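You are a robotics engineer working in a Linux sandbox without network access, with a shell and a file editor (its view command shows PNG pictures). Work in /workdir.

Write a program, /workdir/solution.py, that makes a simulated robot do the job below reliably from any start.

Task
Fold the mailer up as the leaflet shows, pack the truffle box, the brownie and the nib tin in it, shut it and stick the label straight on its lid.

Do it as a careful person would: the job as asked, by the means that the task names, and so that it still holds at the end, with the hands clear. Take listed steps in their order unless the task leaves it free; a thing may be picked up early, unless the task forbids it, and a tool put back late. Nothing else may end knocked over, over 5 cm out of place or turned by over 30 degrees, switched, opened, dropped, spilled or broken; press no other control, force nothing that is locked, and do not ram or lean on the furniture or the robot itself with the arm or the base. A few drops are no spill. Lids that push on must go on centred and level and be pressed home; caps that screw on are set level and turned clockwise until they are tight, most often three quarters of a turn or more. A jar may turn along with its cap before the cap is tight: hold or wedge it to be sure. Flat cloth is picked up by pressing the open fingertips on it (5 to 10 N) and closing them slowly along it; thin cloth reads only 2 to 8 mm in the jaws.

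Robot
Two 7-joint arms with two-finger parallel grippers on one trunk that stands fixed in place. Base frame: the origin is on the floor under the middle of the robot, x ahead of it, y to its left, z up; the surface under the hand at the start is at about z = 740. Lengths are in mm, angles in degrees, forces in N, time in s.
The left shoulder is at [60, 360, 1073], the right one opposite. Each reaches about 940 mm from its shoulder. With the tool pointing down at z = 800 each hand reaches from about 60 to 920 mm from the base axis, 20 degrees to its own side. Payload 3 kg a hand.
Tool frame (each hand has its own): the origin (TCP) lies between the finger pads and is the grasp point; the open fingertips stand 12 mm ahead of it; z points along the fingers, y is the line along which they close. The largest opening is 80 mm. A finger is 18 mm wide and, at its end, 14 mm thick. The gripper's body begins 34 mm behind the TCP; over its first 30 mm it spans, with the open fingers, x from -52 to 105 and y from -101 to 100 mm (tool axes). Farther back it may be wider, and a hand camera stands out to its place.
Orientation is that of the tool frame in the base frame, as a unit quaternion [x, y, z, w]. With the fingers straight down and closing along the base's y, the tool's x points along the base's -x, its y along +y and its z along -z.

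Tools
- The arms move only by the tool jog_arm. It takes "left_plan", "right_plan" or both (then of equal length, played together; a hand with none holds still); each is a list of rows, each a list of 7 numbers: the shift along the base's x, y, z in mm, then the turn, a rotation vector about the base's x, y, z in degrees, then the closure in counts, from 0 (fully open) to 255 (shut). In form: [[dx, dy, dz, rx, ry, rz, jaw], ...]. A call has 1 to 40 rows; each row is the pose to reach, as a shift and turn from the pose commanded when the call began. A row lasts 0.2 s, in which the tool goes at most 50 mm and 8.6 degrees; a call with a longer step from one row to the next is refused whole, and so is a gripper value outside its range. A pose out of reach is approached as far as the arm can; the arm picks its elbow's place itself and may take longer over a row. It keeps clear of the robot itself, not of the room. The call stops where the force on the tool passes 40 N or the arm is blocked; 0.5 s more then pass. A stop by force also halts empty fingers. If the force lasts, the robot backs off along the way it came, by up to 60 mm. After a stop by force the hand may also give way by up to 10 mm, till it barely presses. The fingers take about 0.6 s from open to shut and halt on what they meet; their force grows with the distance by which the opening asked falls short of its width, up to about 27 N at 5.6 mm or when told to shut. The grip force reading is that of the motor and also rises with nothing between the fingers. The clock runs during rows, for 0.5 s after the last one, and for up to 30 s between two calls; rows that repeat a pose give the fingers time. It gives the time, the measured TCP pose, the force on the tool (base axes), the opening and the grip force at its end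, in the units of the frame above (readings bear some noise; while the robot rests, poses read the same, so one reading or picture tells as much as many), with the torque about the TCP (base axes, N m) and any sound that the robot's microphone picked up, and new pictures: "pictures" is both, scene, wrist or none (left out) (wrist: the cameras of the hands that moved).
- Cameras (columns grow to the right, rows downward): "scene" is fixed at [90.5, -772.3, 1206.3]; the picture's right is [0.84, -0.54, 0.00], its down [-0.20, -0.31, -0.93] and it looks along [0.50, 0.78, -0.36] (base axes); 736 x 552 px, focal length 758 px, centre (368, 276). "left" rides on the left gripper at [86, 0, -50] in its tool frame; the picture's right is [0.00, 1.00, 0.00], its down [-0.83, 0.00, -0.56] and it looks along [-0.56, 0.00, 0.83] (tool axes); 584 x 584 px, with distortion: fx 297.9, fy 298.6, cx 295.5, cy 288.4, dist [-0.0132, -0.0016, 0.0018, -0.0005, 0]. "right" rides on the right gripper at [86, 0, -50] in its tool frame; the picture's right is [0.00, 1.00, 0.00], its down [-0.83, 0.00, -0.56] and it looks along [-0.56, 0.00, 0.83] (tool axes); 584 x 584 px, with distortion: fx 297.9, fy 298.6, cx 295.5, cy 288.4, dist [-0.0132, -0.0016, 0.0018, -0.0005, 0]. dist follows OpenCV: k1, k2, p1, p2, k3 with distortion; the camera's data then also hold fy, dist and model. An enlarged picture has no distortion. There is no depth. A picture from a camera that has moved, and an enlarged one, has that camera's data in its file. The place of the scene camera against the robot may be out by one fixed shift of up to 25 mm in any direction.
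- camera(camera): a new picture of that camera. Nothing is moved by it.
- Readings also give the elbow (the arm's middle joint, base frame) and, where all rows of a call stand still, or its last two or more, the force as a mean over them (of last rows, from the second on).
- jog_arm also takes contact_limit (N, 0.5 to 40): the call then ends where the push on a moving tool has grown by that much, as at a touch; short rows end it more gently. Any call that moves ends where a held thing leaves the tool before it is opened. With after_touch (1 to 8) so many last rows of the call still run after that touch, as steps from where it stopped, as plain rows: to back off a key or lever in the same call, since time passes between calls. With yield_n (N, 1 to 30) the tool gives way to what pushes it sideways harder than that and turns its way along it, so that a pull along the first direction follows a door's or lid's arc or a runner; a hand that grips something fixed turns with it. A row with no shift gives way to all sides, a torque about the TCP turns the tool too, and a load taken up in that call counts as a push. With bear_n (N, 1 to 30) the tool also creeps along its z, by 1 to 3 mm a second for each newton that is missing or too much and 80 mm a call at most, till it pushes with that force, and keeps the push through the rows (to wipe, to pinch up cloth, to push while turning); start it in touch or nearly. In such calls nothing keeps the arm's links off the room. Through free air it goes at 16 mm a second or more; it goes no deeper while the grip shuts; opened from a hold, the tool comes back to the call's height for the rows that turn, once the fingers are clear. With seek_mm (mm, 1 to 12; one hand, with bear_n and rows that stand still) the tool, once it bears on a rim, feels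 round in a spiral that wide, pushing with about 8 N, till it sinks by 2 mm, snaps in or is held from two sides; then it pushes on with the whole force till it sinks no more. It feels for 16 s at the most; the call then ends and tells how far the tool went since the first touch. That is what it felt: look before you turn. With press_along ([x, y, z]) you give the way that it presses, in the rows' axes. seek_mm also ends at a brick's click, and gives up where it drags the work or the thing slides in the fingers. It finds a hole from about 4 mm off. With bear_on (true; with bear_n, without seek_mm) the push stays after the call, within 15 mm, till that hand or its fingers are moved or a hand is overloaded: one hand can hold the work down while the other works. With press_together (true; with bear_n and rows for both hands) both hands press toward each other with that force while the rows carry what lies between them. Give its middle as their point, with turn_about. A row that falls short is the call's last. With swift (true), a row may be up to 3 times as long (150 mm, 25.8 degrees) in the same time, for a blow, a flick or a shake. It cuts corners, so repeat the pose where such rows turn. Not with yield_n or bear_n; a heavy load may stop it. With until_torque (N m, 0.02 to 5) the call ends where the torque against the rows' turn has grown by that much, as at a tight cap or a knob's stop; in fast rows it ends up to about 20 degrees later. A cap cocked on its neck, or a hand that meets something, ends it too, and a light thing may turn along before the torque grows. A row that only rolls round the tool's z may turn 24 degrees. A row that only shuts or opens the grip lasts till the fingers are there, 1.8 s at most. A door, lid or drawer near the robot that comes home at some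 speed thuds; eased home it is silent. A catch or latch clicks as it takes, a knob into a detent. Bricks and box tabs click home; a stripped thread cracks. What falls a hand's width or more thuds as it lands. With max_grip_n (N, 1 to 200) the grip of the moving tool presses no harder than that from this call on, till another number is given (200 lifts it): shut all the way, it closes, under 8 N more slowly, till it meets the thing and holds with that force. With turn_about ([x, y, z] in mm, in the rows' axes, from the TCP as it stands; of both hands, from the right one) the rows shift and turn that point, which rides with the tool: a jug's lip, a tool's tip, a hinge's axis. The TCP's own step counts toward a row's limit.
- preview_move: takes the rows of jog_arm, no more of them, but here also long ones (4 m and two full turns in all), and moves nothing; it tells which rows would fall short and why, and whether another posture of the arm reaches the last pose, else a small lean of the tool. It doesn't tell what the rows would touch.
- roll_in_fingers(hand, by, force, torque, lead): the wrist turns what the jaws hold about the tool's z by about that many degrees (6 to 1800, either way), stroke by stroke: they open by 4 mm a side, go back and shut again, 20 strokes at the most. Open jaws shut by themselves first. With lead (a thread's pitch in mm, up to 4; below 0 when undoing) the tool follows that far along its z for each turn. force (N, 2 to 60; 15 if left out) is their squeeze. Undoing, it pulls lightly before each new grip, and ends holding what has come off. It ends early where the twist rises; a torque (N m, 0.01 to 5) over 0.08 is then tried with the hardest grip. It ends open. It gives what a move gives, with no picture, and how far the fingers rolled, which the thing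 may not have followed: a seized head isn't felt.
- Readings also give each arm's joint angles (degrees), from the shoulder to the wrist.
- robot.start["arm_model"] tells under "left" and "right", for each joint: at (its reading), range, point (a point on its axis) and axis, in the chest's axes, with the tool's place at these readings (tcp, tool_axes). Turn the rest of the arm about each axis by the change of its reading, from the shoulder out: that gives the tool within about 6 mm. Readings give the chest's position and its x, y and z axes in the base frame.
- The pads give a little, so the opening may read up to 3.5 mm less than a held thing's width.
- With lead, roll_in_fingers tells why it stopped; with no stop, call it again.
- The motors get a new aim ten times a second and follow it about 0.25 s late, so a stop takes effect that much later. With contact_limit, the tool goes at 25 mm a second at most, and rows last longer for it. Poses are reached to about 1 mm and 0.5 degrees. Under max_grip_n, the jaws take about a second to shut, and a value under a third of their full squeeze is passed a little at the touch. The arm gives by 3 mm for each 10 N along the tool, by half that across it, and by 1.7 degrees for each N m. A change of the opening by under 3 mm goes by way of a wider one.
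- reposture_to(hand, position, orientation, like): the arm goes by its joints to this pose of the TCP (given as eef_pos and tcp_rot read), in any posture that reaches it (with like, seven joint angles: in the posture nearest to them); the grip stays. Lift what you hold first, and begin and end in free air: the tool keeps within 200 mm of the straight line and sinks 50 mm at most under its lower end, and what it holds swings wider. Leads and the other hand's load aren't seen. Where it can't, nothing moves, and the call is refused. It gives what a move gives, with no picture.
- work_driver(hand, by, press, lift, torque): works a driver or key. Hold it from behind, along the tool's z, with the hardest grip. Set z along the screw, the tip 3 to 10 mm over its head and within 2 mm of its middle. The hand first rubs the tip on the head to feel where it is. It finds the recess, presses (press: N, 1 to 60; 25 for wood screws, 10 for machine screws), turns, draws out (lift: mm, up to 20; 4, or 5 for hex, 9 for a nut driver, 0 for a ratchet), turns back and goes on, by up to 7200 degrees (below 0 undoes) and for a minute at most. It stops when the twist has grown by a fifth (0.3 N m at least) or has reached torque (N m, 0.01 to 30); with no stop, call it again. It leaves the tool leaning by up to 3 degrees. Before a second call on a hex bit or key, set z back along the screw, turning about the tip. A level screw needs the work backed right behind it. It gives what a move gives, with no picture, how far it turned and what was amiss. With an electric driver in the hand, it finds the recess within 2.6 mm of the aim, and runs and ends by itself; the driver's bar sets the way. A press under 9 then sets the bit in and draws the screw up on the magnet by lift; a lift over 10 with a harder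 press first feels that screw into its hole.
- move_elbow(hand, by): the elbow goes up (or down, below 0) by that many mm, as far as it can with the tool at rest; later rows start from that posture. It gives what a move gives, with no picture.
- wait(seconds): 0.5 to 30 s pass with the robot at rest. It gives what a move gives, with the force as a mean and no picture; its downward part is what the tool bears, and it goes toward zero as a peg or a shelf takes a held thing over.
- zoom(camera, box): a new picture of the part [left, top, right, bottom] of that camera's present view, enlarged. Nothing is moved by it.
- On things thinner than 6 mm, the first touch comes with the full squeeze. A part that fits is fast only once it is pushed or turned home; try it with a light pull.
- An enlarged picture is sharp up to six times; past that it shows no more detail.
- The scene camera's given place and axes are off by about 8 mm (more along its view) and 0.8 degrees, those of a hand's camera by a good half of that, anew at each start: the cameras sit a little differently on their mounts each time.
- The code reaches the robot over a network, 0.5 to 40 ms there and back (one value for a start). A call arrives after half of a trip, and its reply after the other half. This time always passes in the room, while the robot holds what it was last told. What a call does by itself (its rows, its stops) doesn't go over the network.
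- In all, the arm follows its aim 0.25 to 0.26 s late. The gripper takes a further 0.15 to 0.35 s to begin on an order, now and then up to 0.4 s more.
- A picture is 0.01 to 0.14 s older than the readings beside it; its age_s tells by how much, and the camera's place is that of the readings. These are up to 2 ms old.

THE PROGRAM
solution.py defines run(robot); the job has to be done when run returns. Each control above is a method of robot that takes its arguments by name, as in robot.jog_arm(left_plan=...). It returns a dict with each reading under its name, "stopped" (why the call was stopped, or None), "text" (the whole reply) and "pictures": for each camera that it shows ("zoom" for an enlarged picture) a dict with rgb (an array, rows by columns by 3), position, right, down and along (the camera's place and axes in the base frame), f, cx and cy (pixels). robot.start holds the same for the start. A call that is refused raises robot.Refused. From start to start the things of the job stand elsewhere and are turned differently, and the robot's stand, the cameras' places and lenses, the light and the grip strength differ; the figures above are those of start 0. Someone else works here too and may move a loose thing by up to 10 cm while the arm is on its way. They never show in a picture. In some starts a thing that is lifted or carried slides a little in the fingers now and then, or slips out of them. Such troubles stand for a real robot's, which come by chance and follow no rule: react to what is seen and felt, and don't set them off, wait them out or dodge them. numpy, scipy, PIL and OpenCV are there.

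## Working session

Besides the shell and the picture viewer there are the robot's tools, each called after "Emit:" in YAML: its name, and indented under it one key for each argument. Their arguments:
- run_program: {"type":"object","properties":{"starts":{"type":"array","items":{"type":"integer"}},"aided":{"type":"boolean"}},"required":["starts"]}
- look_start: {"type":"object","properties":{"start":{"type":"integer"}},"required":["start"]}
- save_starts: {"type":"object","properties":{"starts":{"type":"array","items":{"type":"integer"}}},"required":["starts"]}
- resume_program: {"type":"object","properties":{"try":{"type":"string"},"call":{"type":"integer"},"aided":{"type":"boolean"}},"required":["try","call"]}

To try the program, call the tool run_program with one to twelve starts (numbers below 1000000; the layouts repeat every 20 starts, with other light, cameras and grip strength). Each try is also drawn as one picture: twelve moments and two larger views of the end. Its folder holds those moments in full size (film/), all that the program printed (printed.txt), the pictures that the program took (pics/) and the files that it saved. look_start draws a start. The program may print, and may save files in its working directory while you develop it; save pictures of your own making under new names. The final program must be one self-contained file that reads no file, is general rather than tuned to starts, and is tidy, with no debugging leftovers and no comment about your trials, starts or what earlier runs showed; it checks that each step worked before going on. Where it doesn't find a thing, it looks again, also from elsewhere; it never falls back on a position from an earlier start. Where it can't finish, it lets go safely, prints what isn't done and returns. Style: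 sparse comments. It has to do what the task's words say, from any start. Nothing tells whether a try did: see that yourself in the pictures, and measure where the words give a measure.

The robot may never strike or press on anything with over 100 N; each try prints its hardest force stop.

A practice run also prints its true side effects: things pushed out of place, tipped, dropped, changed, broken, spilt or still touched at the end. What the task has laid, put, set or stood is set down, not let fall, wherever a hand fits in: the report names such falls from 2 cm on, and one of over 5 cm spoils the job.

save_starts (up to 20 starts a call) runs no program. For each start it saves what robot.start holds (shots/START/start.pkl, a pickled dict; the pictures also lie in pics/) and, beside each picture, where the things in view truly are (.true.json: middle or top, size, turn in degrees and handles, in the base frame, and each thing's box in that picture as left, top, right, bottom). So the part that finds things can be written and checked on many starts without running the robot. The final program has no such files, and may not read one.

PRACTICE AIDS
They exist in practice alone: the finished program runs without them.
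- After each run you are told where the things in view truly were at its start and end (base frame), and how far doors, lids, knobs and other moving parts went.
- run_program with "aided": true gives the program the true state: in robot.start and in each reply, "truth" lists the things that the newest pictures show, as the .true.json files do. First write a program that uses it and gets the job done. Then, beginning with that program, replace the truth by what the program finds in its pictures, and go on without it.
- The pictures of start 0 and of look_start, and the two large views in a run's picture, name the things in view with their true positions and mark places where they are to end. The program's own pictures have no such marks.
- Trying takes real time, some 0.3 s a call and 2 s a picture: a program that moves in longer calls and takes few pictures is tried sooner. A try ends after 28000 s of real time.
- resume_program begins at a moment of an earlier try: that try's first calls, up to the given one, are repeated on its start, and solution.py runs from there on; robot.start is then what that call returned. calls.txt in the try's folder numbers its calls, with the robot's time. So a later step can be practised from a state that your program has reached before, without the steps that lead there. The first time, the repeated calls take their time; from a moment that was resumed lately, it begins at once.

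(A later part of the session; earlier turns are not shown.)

View /tmp/a.png

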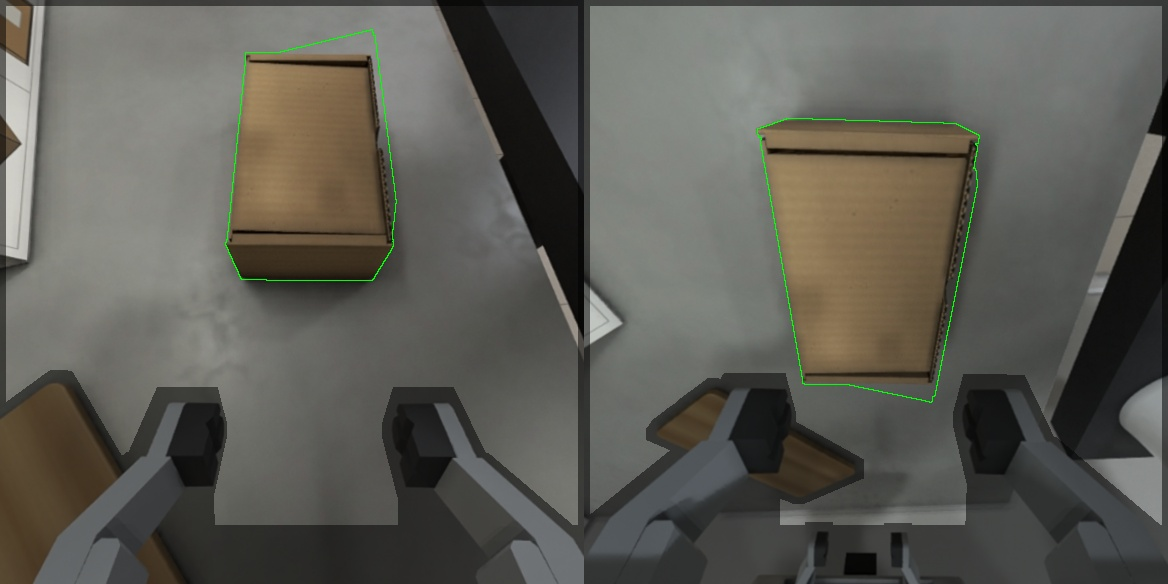

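```bash
cd /workdir; cat mk; wc -l src/*.py; cat src/a_base.py src/c_arms.py
```

```text
#!/bin/bash
# ./mk final | ./mk 'dict(stop=2)' [state.pkl ...]
cd /workdir/src; cat a_base.py b_vision.py c_arms.py d_room.py e_fold.py f_pack.py g_main.py > ../solution.py
[ "$1" = final ] && exit
cat z_debug.py >> ../solution.py; echo "OPT = ${1:-dict()}" >> ../solution.py; shift
python3 - "$@" >> ../solution.py <<'P'
import sys,base64
print('import base64\nRESUME = [pickle.loads(base64.b64decode(s)) for s in', [base64.b64encode(open('/workdir/'+f,'rb').read()) for f in sys.argv[1:]], ']')
P
   85 src/a_base.py
  364 src/b_vision.py
  239 src/c_arms.py
  184 src/d_room.py
  479 src/e_fold.py
  365 src/f_pack.py
   67 src/g_main.py
   17 src/t1.py
   15 src/t2.py
   11 src/t3.py
   12 src/t4.py
   99 src/z_debug.py
 1937 total
"""Folds the mailer, packs the three goods, shuts it and sticks the label on its lid."""
import copy
import re
from contextlib import contextmanager
from itertools import product

import cv2
import numpy as np
from scipy.spatial.transform import Rotation

TABLE = 740.0
TIP = 12.3
UP = np.array([0., 0., 1.])
DOWN = np.diag([-1., 1., -1.])
SIDE = {'left': 1, 'right': -1}
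OTHER = {'left': 'right', 'right': 'left'}


class Failed(Exception):
    """A step did not work."""


@contextmanager
def tolerated(what):
    try:
        yield
    except Failed as trouble:
        print(f'Could not {what}: {trouble}')


def vec(*a):
    return np.array(a, float)


def sin(a):
    return np.sin(np.radians(a))


def cos(a):
    return np.cos(np.radians(a))


def wrap(a, period=360):
    return (a + period / 2) % period - period / 2


def rotmat(v):
    return cv2.Rodrigues(np.radians(vec(*v)))[0]


def rotvec(R):
    return np.degrees(Rotation.from_matrix(R).as_rotvec())


def rx(a):
    return rotmat((a, 0, 0))


def ry(a):
    return rotmat((0, a, 0))


def rz(a):
    return rotmat((0, 0, a))


def rectangle(u0, u1, v0, v1):
    return [(u0, v0), (u1, v0), (u1, v1), (u0, v1)]


def block(x, y, z, n=4):
    return np.stack(np.meshgrid(*(np.linspace(*span, n) for span in (x, y, z))), -1).reshape(-1, 3)


class Frame:
    """Axes on the table; for the mailer u points to the lid and v to its left."""

    def __init__(self, x, y, yaw):
        self.origin, self.yaw, self.R = vec(x, y, TABLE), yaw, rz(yaw)

    def __call__(self, u, v, z):
        return self.origin + self.R @ vec(u, v, z)

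    def local(self, p):
        return (p - self.origin) @ self.R


# ---------------------------------------------------------------- moving

SHOULDER = {h: vec(60, 360 * s, 1073) for h, s in SIDE.items()}
FOLDED, STRETCHED = 290, 680


def split(R, hand):
    """A tool's lean (a rotation vector) and its roll, the roll within that wrist's range."""
    axis = np.cross(-UP, R[:, 2])
    size = np.linalg.norm(axis)
    lean = axis / max(size, 1e-9) * np.degrees(np.arctan2(size, -R[2, 2]))
    Q, s = rotmat(lean).T @ R @ DOWN, SIDE[hand]
    return np.r_[lean, s * (wrap(s * np.degrees(np.arctan2(Q[1, 0], Q[0, 0])) + 65) - 65)]


def join(angles):
    return rotmat(angles[:3]) @ rz(angles[3]) @ DOWN


def sideways(hand, lean, camera_out=False):
    """Jaws closing along the box's depth, the hand leaning to its own side."""
    s = SIDE[hand]
    return rx(-lean * s) @ rz((-90 if camera_out else 90) * s) @ DOWN


def stretch(hand, p, axis):
    """How far the wrist is from the shoulder with the tool at p pointing along axis, the elbow up."""
    wrist = p - 207 * axis - SHOULDER[hand]
    forearm = 325 * UP - wrist
    forearm -= (forearm * axis).sum(-1, keepdims=True) * axis
    return np.linalg.norm(wrist + 88 * forearm / np.linalg.norm(forearm, axis=-1, keepdims=True), axis=-1)


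def at_ease(hand, p, R):
    """The pose, moved ahead as far as is needed to keep the arm from folding up."""
    while stretch(hand, p, R[:, 2]) < FOLDED:
        p = p + vec(5, 0, 0)
    return p, R


def tip_at(p, R):
    return p - TIP * R[:, 2]


def tip_corners(R, width=0.):
    return np.array([R @ vec(x, y * (width / 2 + 14), TIP) for x in (-8.8, 8.8) for y in (-1, 1)])


def over_table(p, R, width, gap):
    return vec(p[0], p[1], TABLE + gap - tip_corners(R, width)[:, 2].min())


class Arms:
    """Turns ways of (position, orientation, opening, step) into rows; None keeps a value."""

    def __init__(self, robot):
        self.robot, self.readings = robot, robot.start
        self.aim = {h: self.pose(h) for h in SIDE}
        self.opening = {h: 80. for h in SIDE}
        self.trust = {h: 1 for h in SIDE}
        self.mounts = {h: np.zeros(6) for h in SIDE}
        self.pressing, self.load, self.clicks, self.wall = {}, {}, 0, 550

    def pose(self, hand):
        return vec(*self.readings[hand + '_eef_pos']), Rotation.from_quat(self.readings[hand + '_tcp_rot']).as_matrix()

    def force(self, hand):
        return vec(*self.readings[hand + '_contact_force'])

    def width(self, hand):
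        return self.readings[hand + '_grip_width']

    def sync(self, hand):
        self.aim[hand] = self.pose(hand)[0], self.aim[hand][1]

    def call(self, name, **arguments):
        try:
            reply = getattr(self.robot, name)(**arguments)
        except self.robot.Refused as refusal:
            raise Failed(f'a call was refused ({refusal})') from refusal
        if 'left_eef_pos' in reply:
            self.readings = reply
        self.clicks += sum(line.count('click') for line in reply['text'].split('\n') if 'heard' in line)
        return reply

    def view(self, hand):
        return View(self.call('camera', camera=hand)['pictures'][hand], hand, self.readings, self.mounts[hand])

    def rows(self, hand, way, step=40., turn=7.):
        (p0, R0), w0, out = self.aim[hand], self.opening[hand], []
        for point in way:
            p, R, w, pace = (old if new is None else new for new, old in zip((*point, None, None, None), (p0, R0, w0, step)))
            begin = split(R0, hand)
            change = split(R, hand) - begin
            n = max(1, int(np.ceil(max(np.linalg.norm(p - p0) / pace, np.linalg.norm(change) * 1.15 / turn) - 1e-6)))
            out += [(p0 + (p - p0) * k / n, join(begin + change * k / n), w) for k in range(1, n + 1)]
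            p0, R0, w0 = p, R, w
        return out

    def go(self, hand, *way, **options):
        return self.both({hand: way}, **options)

    def both(self, ways, step=40., turn=7., rest=0, **options):
        paths = {h: self.rows(h, way, step, turn) for h, way in ways.items()}
        return self.play({h: rows + rows[-1:] * rest for h, rows in paths.items()}, **options)

    def play(self, paths, retries=2, **options):
        """Gives False where a pressing or touching move was stopped; any other stop is a failure."""
        n = max(map(len, paths.values()))
        paths = {h: rows + rows[-1:] * (n - len(rows)) for h, rows in paths.items()}
        feeling = 'bear_n' in options or 'contact_limit' in options
        for first in range(0, n, 40):
            plans = {}
            for h, rows in paths.items():
                p0, R0 = self.aim[h]
                self.pressing.pop(h, None)
                plans[h + '_plan'] = [[*map(float, p - p0), *map(float, rotvec(R @ R0.T)), round(255 * (1 - w / 80))]
                                      for p, R, w in rows[first:first + 40]]
            stop = self.call('jog_arm', **plans, **options)['stopped']
            for h, rows in paths.items():
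                p, R, self.opening[h] = rows[min(first + 39, n - 1)]
                if stop:
                    self.aim[h], self.trust[h] = self.pose(h), 1
                else:
                    self.arrive(h, p, R, 'bear_n' in options)
            self.check_loads()
            if not stop:
                continue
            holder = next((h for h in self.pressing if f'({h} hand)' in stop), None)
            for h in self.pressing:
                self.arrive(h, None, self.aim[h][1], True)
            if retries and (holder and not feeling or not re.search('force|blocked|contact|touch', stop)):
                if holder:
                    self.press(holder, *self.pressing[holder])
                row = re.search(r'row (\d+)', stop)
                k = min(first + (int(row[1]) - 1 if row else 0), n - 1)
                return self.play({h: self.rows(h, [rows[k]]) + rows[k + 1:] for h, rows in paths.items()}, retries - 1, **options)
            if feeling and 'blocked' not in stop:
                return False
            raise Failed(stop)
        for h in paths:
            if not feeling and self.slouching(h):
                self.call('move_elbow', hand=h, by=120)
        return True

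    def take(self, hand, name, least):
        """From now on the hand should hold this, and so be open by the least width or more."""
        if self.width(hand) < least:
            raise Failed(f'the {name} was missed')
        self.load[hand] = name, least, self.aim[hand]

    def check_loads(self):
        for hand, (name, least, _) in list(self.load.items()):
            if self.width(hand) < least:
                del self.load[hand]
                raise Failed(f'the {name} slipped out of the fingers')

    def slouching(self, hand):
        """Whether the elbow hangs out towards the room or has swung well away from upright."""
        swing = self.readings[hand + '_joint angles'][2]
        out = SIDE[hand] * self.readings[hand + '_elbow'][1] > (self.wall - 135 if hand == 'left' else 540)
        return abs(swing) > 8 and (out or abs(swing) > 20 and self.pose(hand)[0][2] > TABLE + 80)

    def wound_up(self, hand):
        """Whether the upper arm has turned round into its mirror posture, close to the joints' limits."""
        return abs(self.readings[hand + '_joint angles'][2]) > 90

    def unwind(self, hand):
        turn, pitch, swing, *rest = self.readings[hand + '_joint angles']
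        self.call('reposture_to', hand=hand, position=list(self.readings[hand + '_eef_pos']),
                  orientation=list(self.readings[hand + '_tcp_rot']), like=[wrap(turn + 180), -pitch, wrap(swing + 180), *rest])
        self.aim[hand], self.trust[hand] = self.pose(hand), 1

    def arrive(self, hand, p, R, borne):
        """Keeps track of the pose that the robot holds as its aim, from which the next rows count."""
        (q, Q), force = self.pose(hand), self.force(hand)
        if borne:
            self.aim[hand], self.trust[hand] = (q - .42 * force[2] * (force[2] > 2) * UP, R), 0
            return
        self.aim[hand], gap = (p, R), np.linalg.norm(q - p)
        pinching = self.opening[hand] < 2 and 1 < self.width(hand) < 12
        if gap > 9 or np.linalg.norm(rotvec(Q @ R.T)) > 5:
            if np.linalg.norm(force) < 4:
                self.aim[hand], self.trust[hand] = (q, Q), 1
            if gap > 25:
                raise Failed(f'the {hand} hand fell short')
        elif np.linalg.norm(force) < 2.5 and self.trust[hand] < 4 and q[2] > TABLE + 50 and not pinching:
            self.trust[hand] += 1
            self.aim[hand] = p + (q - p) / self.trust[hand], R

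    def shift(self, hand, by, width=None, **options):
        return self.go(hand, (self.aim[hand][0] + by, None, width), **options)

    def skim(self, hand, p, R, width):
        """Comes down to a pose whose fingertips are just off the table."""
        self.go(hand, (p + 30 * UP, R, width), (p + 2.5 * UP, None, None, 15))
        for _ in range(3):
            error = p[2] - self.pose(hand)[0][2]
            if self.force(hand)[2] > 2.5:
                return self.shift(hand, (.3 + .3 * self.force(hand)[2]) * UP)
            if abs(error) > .3:
                self.shift(hand, error * UP, rest=1)

    def bear(self, hand, force, rows, along=-UP, **options):
        return self.go(hand, (None,), rest=rows - 1, bear_n=force, press_along=list(map(float, along)), **options)

    def feel(self, hand, along, reach):
        """Creeps on until something is met; gives whether that happened within reach."""
        start = self.pose(hand)[0]
        for rows in (6, 3, 3, 3, 3, 3):
            if not self.bear(hand, 5, rows, along) or (self.pose(hand)[0] - start) @ along > reach:
                return False
            if self.force(hand) @ along < -3.3:
                return True
        return False

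    def press(self, hand, force, along=-UP):
        lowest = self.pose(hand)[0][2] - 13
        for _ in range(3):
            self.bear(hand, 4.5, 5)
            if self.pose(hand)[0][2] < lowest:
                raise Failed(f'the {hand} hand finds nothing to press on')
            if (force < 14 or self.bear(hand, 11, 2, along)) and self.bear(hand, force, 4, along):
                break
        self.pressing[hand] = force, along

    def hold_down(self, hand, p, R, width=80., pull=0.):
        """Pins the card to the table, pulling a little against the push that is to come."""
        q = over_table(p, R, width, 3)
        self.go(hand, (q + 40 * UP, R, width), (q + 4 * UP, None, None, 20))
        self.press(hand, 19.5 + 2 * np.linalg.norm(pull), pull - UP)

    def holding(self, hand):
        return hand in self.pressing and self.force(hand)[2] > 12

    def let_go(self, hand, up=50):
        self.go(hand, (self.pose(hand)[0] + up * UP,), step=25, rest=1)
```

```bash
cd /workdir; cat src/d_room.py src/g_main.py
```

```text
# ---------------------------------------------------------------- the table and what is on it

STATIONS = [(600, 260, 22), (420, 320, 34), (590, 170, 42), (520, 410, 42)]
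HAND_POINTS = np.vstack([*(block((-x, x), (y - 25, y + 25), z, 3) for y in (-75, -25, 25, 75)
                           for x, z in ((20, (-60, -36)), (31, (-100, -64)))),
                         *HAND_BODY[1:], block((-45, 45), (-45, 45), (-230, -125)), *finger_blocks(40)])


def thinned(points):
    points = points[points[:, 2] < 230]
    return points[np.unique(np.int32(points // 12), axis=0, return_index=True)[1]]


def within(M, thing):
    return bool(np.all(np.abs(M.local(thing.frame.origin)[:2]) < (56, 92)))


class Job(Arms):
    def __init__(self, robot):
        super().__init__(robot)
        self.box, self.leaflet = make_mailer(), make_leaflet()
        self.board = make_block('board', brown, 260, 140, 12)
        self.label = make_block('label', white, 80, 56, .5, 74.5)
        self.feeder = make_block('feeder', dark, 118, 120, 75)
        self.goods = [make_block('brownie', yellow, 78, 34, 18, 12), make_block('truffle box', pink, 76, 40, 36, 12),
                      make_block('nib tin', green, 45, 45, 22, 12)]
        self.edge, self.done = None, set()

    def views_from(self, place):
        self.both({h: [(*place(h, s), 80)] for h, s in SIDE.items()}, rest=1)
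        return [self.view(h) for h in SIDE]

    def station(self, x, y, pitch):
        return self.views_from(lambda h, s: (vec(x, y * s, 1070), ry(pitch) @ DOWN))

    def find(self, thing, views, *hidden, period=180, share=.4):
        """Searches the whole table, with more pictures from elsewhere if need be."""
        for place in [None, *STATIONS]:
            views = views + self.station(*place) if place else views
            clear = [v.without(*hidden) for v in views]
            if thing.search(clear, period) > .6 and thing.fit(clear)[0] > share:
                return
        raise Failed(f'the {thing.name} was not found')

    def look(self, *hands, views=(), slack=6., rough=False):
        """Brings the mailer's place and hinge angles up to date; gives its frame."""
        box, fits = self.box, []
        views = [view.without(self.board) for view in [*views, *map(self.view, hands)]]
        state, leeway, score = box.state.copy(), box.slack.copy(), box.scorer(views)
        sprung = (np.abs(state) > 20) & (leeway > 0)
        for reach, loose in ((24 * rough, 0), (24 * rough, 10), (120, 0), (120, 10)):
            box.state, box.slack = state.copy(), np.maximum(leeway, loose * sprung)
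            box.slack[:3] = (12, 12, 5) if reach else (slack, slack, slack / 2.5)
            if reach > 24:
                box.scan(score, x=steps(reach, 20), y=steps(reach, 20), yaw=steps(24, 12))
            if reach:
                box.scan(score, x=steps(24, 8), y=steps(24, 8), yaw=steps(8, 4))
            for hinge, i in [(k, box.index[k]) for k in box.hinges] * 2:
                if box.slack[i] >= 10:
                    box.scan(score, **{hinge: state[i] - box[hinge] + steps(2.5 * box.slack[i], 4)})
            share, size = box.fit(views)
            fits.append(((share - .05 * len(fits)) * (size > 40), box.state, np.minimum(box.slack, np.maximum(box.doubt, 3))))
            if max(fit[0] for fit in fits) > .62:
                break
        share, box.state, box.slack = max(fits, key=lambda fit: fit[0])
        if share < .48:
            box.state, box.slack = state, leeway
            raise Failed('the mailer is not seen as expected')
        return box.frame

    def look_again(self, *hands):
        """Makes sure that the mailer was not moved while a hand was on its way to it."""
        before = self.box.state[:3].copy()
        M = self.look(*hands, slack=4)
        if np.abs(self.box.state[:3] - before).max() > 11:
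            raise Failed('the mailer has been moved')
        return M

    def unpacked(self):
        return [t for t in self.goods if t.name not in self.done]

    def room(self, goods=True):
        """A function that gives how far points are, sideways, from anything that reaches up to them."""
        cell, levels = 4., vec(0, 18, 40, 54, 81, 120, 170, 230)
        sheet = self.leaflet.solids()[0]
        things = [self.board, self.feeder, *self.unpacked() * goods]
        maps = []
        for level in levels:
            taken = np.zeros((300, 400), np.uint8)
            taken[:, int(self.wall / cell + 200.5):] = 1
            for solid in [sheet[sheet[:, 2] > TABLE + level - 20], *(t.solids()[0] for t in things)]:
                if solid[:, 2].max() > TABLE + level - 4:
                    cv2.fillConvexPoly(taken, cv2.convexHull(np.int32(solid[:, 1::-1] / cell + (200.5, .5))), 1)
            maps.append(cell * (cv2.distanceTransform(1 - taken, cv2.DIST_L2, 5) - cv2.distanceTransform(taken, cv2.DIST_L2, 5)))
        maps = np.array(maps)

        def gaps(points, poses):
            c, s = cos(poses[:, 2:]), sin(poses[:, 2:])
            x, y = poses[:, :1] + c * points[:, 0] - s * points[:, 1], poses[:, 1:2] + s * points[:, 0] + c * points[:, 1]
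            level = np.maximum(np.searchsorted(levels, points[:, 2], 'right') - 1, 0)
            return maps[level, np.clip(np.int32(x / cell + .5), 0, 299), np.clip(np.int32(y / cell + 200.5), 0, 399)].min(1)
        return gaps

    def footprint(self):
        state = self.box.state.copy()
        state[:3] = 0
        return thinned(np.vstack(self.box.solids(state)) - TABLE * UP)

    def best_place(self, tools, favourite, shun=()):
        """Where these poses (hand, place, orientation) have room and are in reach; shun keeps points off spots."""
        poses = np.stack(np.meshgrid(np.arange(self.edge + 72, 640, 12), steps(240, 12), steps(30, 5)), -1).reshape(-1, 3)
        c, s, gaps, here = cos(poses[:, 2]), sin(poses[:, 2]), self.room(not shun), self.box.state[:3]

        def turned(u, v, z):
            return np.c_[c * u - s * v, s * u + c * v, np.full_like(c, z)]

        def lack(value, least, scale):
            return (np.maximum(least - value, 0) / scale) ** 2

        origins = np.c_[poses[:, :2], np.full_like(c, TABLE)]
        cost = (((poses - favourite) / (45, 90, 8)) ** 2).sum(1) + lack(poses[:, 0], self.edge + 72 + 85 * np.abs(s), 3)
        reach = np.array([stretch(hand, origins + turned(*p), turned(*R[:, 2])) for hand, p, R in tools])
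        cost += lack(reach.min(0), FOLDED, 7) + lack(STRETCHED, reach.max(0), 7)
        for u, v, spot, least in shun:
            cost += lack(np.linalg.norm((origins + turned(u, v, 0))[:, :2] - spot, axis=1), least, 8)
        card, hands = self.footprint(), thinned(np.vstack([HAND_POINTS @ R.T + vec(*p) for _, p, R in tools]))
        best = np.inf, None
        for batch in np.array_split(np.argsort(cost), len(poses) // 100):
            if cost[batch[0]] > best[0]:
                break
            total = cost[batch] + lack(gaps(hands, poses[batch]), 24, 3) + lack(gaps(card, poses[batch]), 16, 2)
            for k in (.25, .5, .75) if self.box['back'] > 45 else ():
                total += lack(gaps(card, here + k * (poses[batch] - here)), 5, 3)
            best = min(best, (total.min(), batch[total.argmin()]))
        return Frame(*poses[best[1]])


def survey(b):
    box = b.box
    for _ in range(3):
        views = b.station(470, 170, 52)
        b.find(box, views, period=360, share=0)
        C = box.frame(50, 0, 0)
        views += b.station(min(C[0] + 130, 600), 340, 29)
        views += b.views_from(lambda h, s: (C + vec(-20, 190 * s, 230), rz(-70 * s) @ ry(10) @ DOWN))
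        views += b.views_from(lambda h, s: (C + vec(0, 190 * s, 200), rz(-10 * s) @ sideways(h, 55)))
        box.search(views)
        for mount in b.mounts.values():
            mount[:] = 0
        if box.fit(views, (14, 12, 8, 6, 4, 3, 3, 2, 2), b.mounts)[0] > .75:
            break
    else:
        raise Failed('the flat mailer was not found')
    b.edge = table_edge([v.without(box) for v in views], np.vstack(box.solids())[:, 0].min())
    for thing in [*b.goods, b.board]:
        b.find(thing, views, box, share=.15)
    find_leaflet(b, views)
    b.wall = left_wall([v.without(box, b.board, b.leaflet, *b.goods) for v in views], b.edge)
    b.find(b.label, views, b.leaflet)
    place_feeder(b, views)


def find_leaflet(b, views):
    leaflet = b.leaflet
    for place in [None, *STATIONS]:
        views = views + b.station(*place) if place else views
        clear = [v.without(b.box, b.board) for v in views]
        leaflet.state[:3] = b.edge + 490, 0, 0
        score = leaflet.scorer(clear, 8)
        leaflet.scan(score, x=steps(120, 30), y=steps(250, 50), yaw=steps(20, 10))
        leaflet.scan(score, x=steps(24, 8), y=steps(45, 15), yaw=steps(8, 4))
        if leaflet.fit(clear, (20, 12, 8, 5, 3, 3))[0] > .4:
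            return
    raise Failed('the leaflet was not found')


def place_feeder(b, views):
    """The feeder lies under the label's trailing end; the label's u is turned to point that way."""
    L = b.label.frame
    options = [vec(*L(43 * s, 0, 0)[:2], wrap(L.yaw + 90 - 90 * s), 0, 0) for s in (1, -1)]
    b.feeder.state = max(options, key=b.feeder.scorer([v.without(b.label) for v in views]))
    b.label.state[2] = b.feeder['yaw']


# ---------------------------------------------------------------- the job

def clear_hands(b):
    """Lets go of the mailer, backs out along the fingers and looks at it from above."""
    for hand in SIDE:
        p, R = b.aim[hand] = b.pose(hand)
        if b.load.get(hand, [None])[0] == 'front wall':
            del b.load[hand]
        with tolerated(f'back the {hand} hand out'):
            if hand not in b.load:
                b.go(hand, (None, None, min(b.width(hand) + 14, 80)), rest=4)
                b.go(hand, (None,), max_grip_n=200)
            if p[2] < TABLE + 240:
                b.go(hand, (p + 8 * UP - 10 * R[:, 2], None, None, 6), at_ease(hand, p + 30 * UP - 80 * R[:, 2], R), step=20)
    if b.edge:
        with tolerated('look at the mailer'):
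            b.look(views=park(b), rough=True)


def put_back(b):
    """Sets what is still in a hand down where it came from."""
    for hand, (name, _, (p, R)) in list(b.load.items()):
        with tolerated(f'put the {name} back'):
            b.go(hand, (vec(*p[:2], TABLE + 290), R), (p + 50 * UP,))
            b.go(hand, (p,), step=5, contact_limit=4)
            del b.load[hand]
            clear_hands(b)


def stages(b):
    return [('find the things', lambda: survey(b)),
            ('square up the mailer', lambda: square_up(b)),
            ('fold the front wall', lambda: fold_front(b)),
            ('fold the back wall', lambda: fold_back(b)),
            ('fold the left side', lambda: fold_side(b, 'left')),
            ('fold the right side', lambda: fold_side(b, 'right')),
            *((f'pack the {thing.name}', lambda thing=thing: pack(b, thing)) for thing in b.goods),
            ('shut the mailer', lambda: shut(b)),
            ('stick the label on', lambda: 'label' in b.done or stick_label(b)),
            ('press the label down', lambda: smooth_label(b))]


def run(robot):
    b = Job(robot)
    work(b, stages(b))


def work(b, todo):
    while todo:
        what, stage = todo[0]
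        if any(map(b.wound_up, SIDE)):
            clear_hands(b)
        for _ in range(6):
            try:
                stage()
                break
            except Failed as trouble:
                print(f'Trouble while trying to {what}: {trouble}')
                clear_hands(b)
        else:
            put_back(b)
            print('Not done: ' + ', '.join(what for what, _ in todo) + '.')
            return
        todo.pop(0)
    print('Done.')
```

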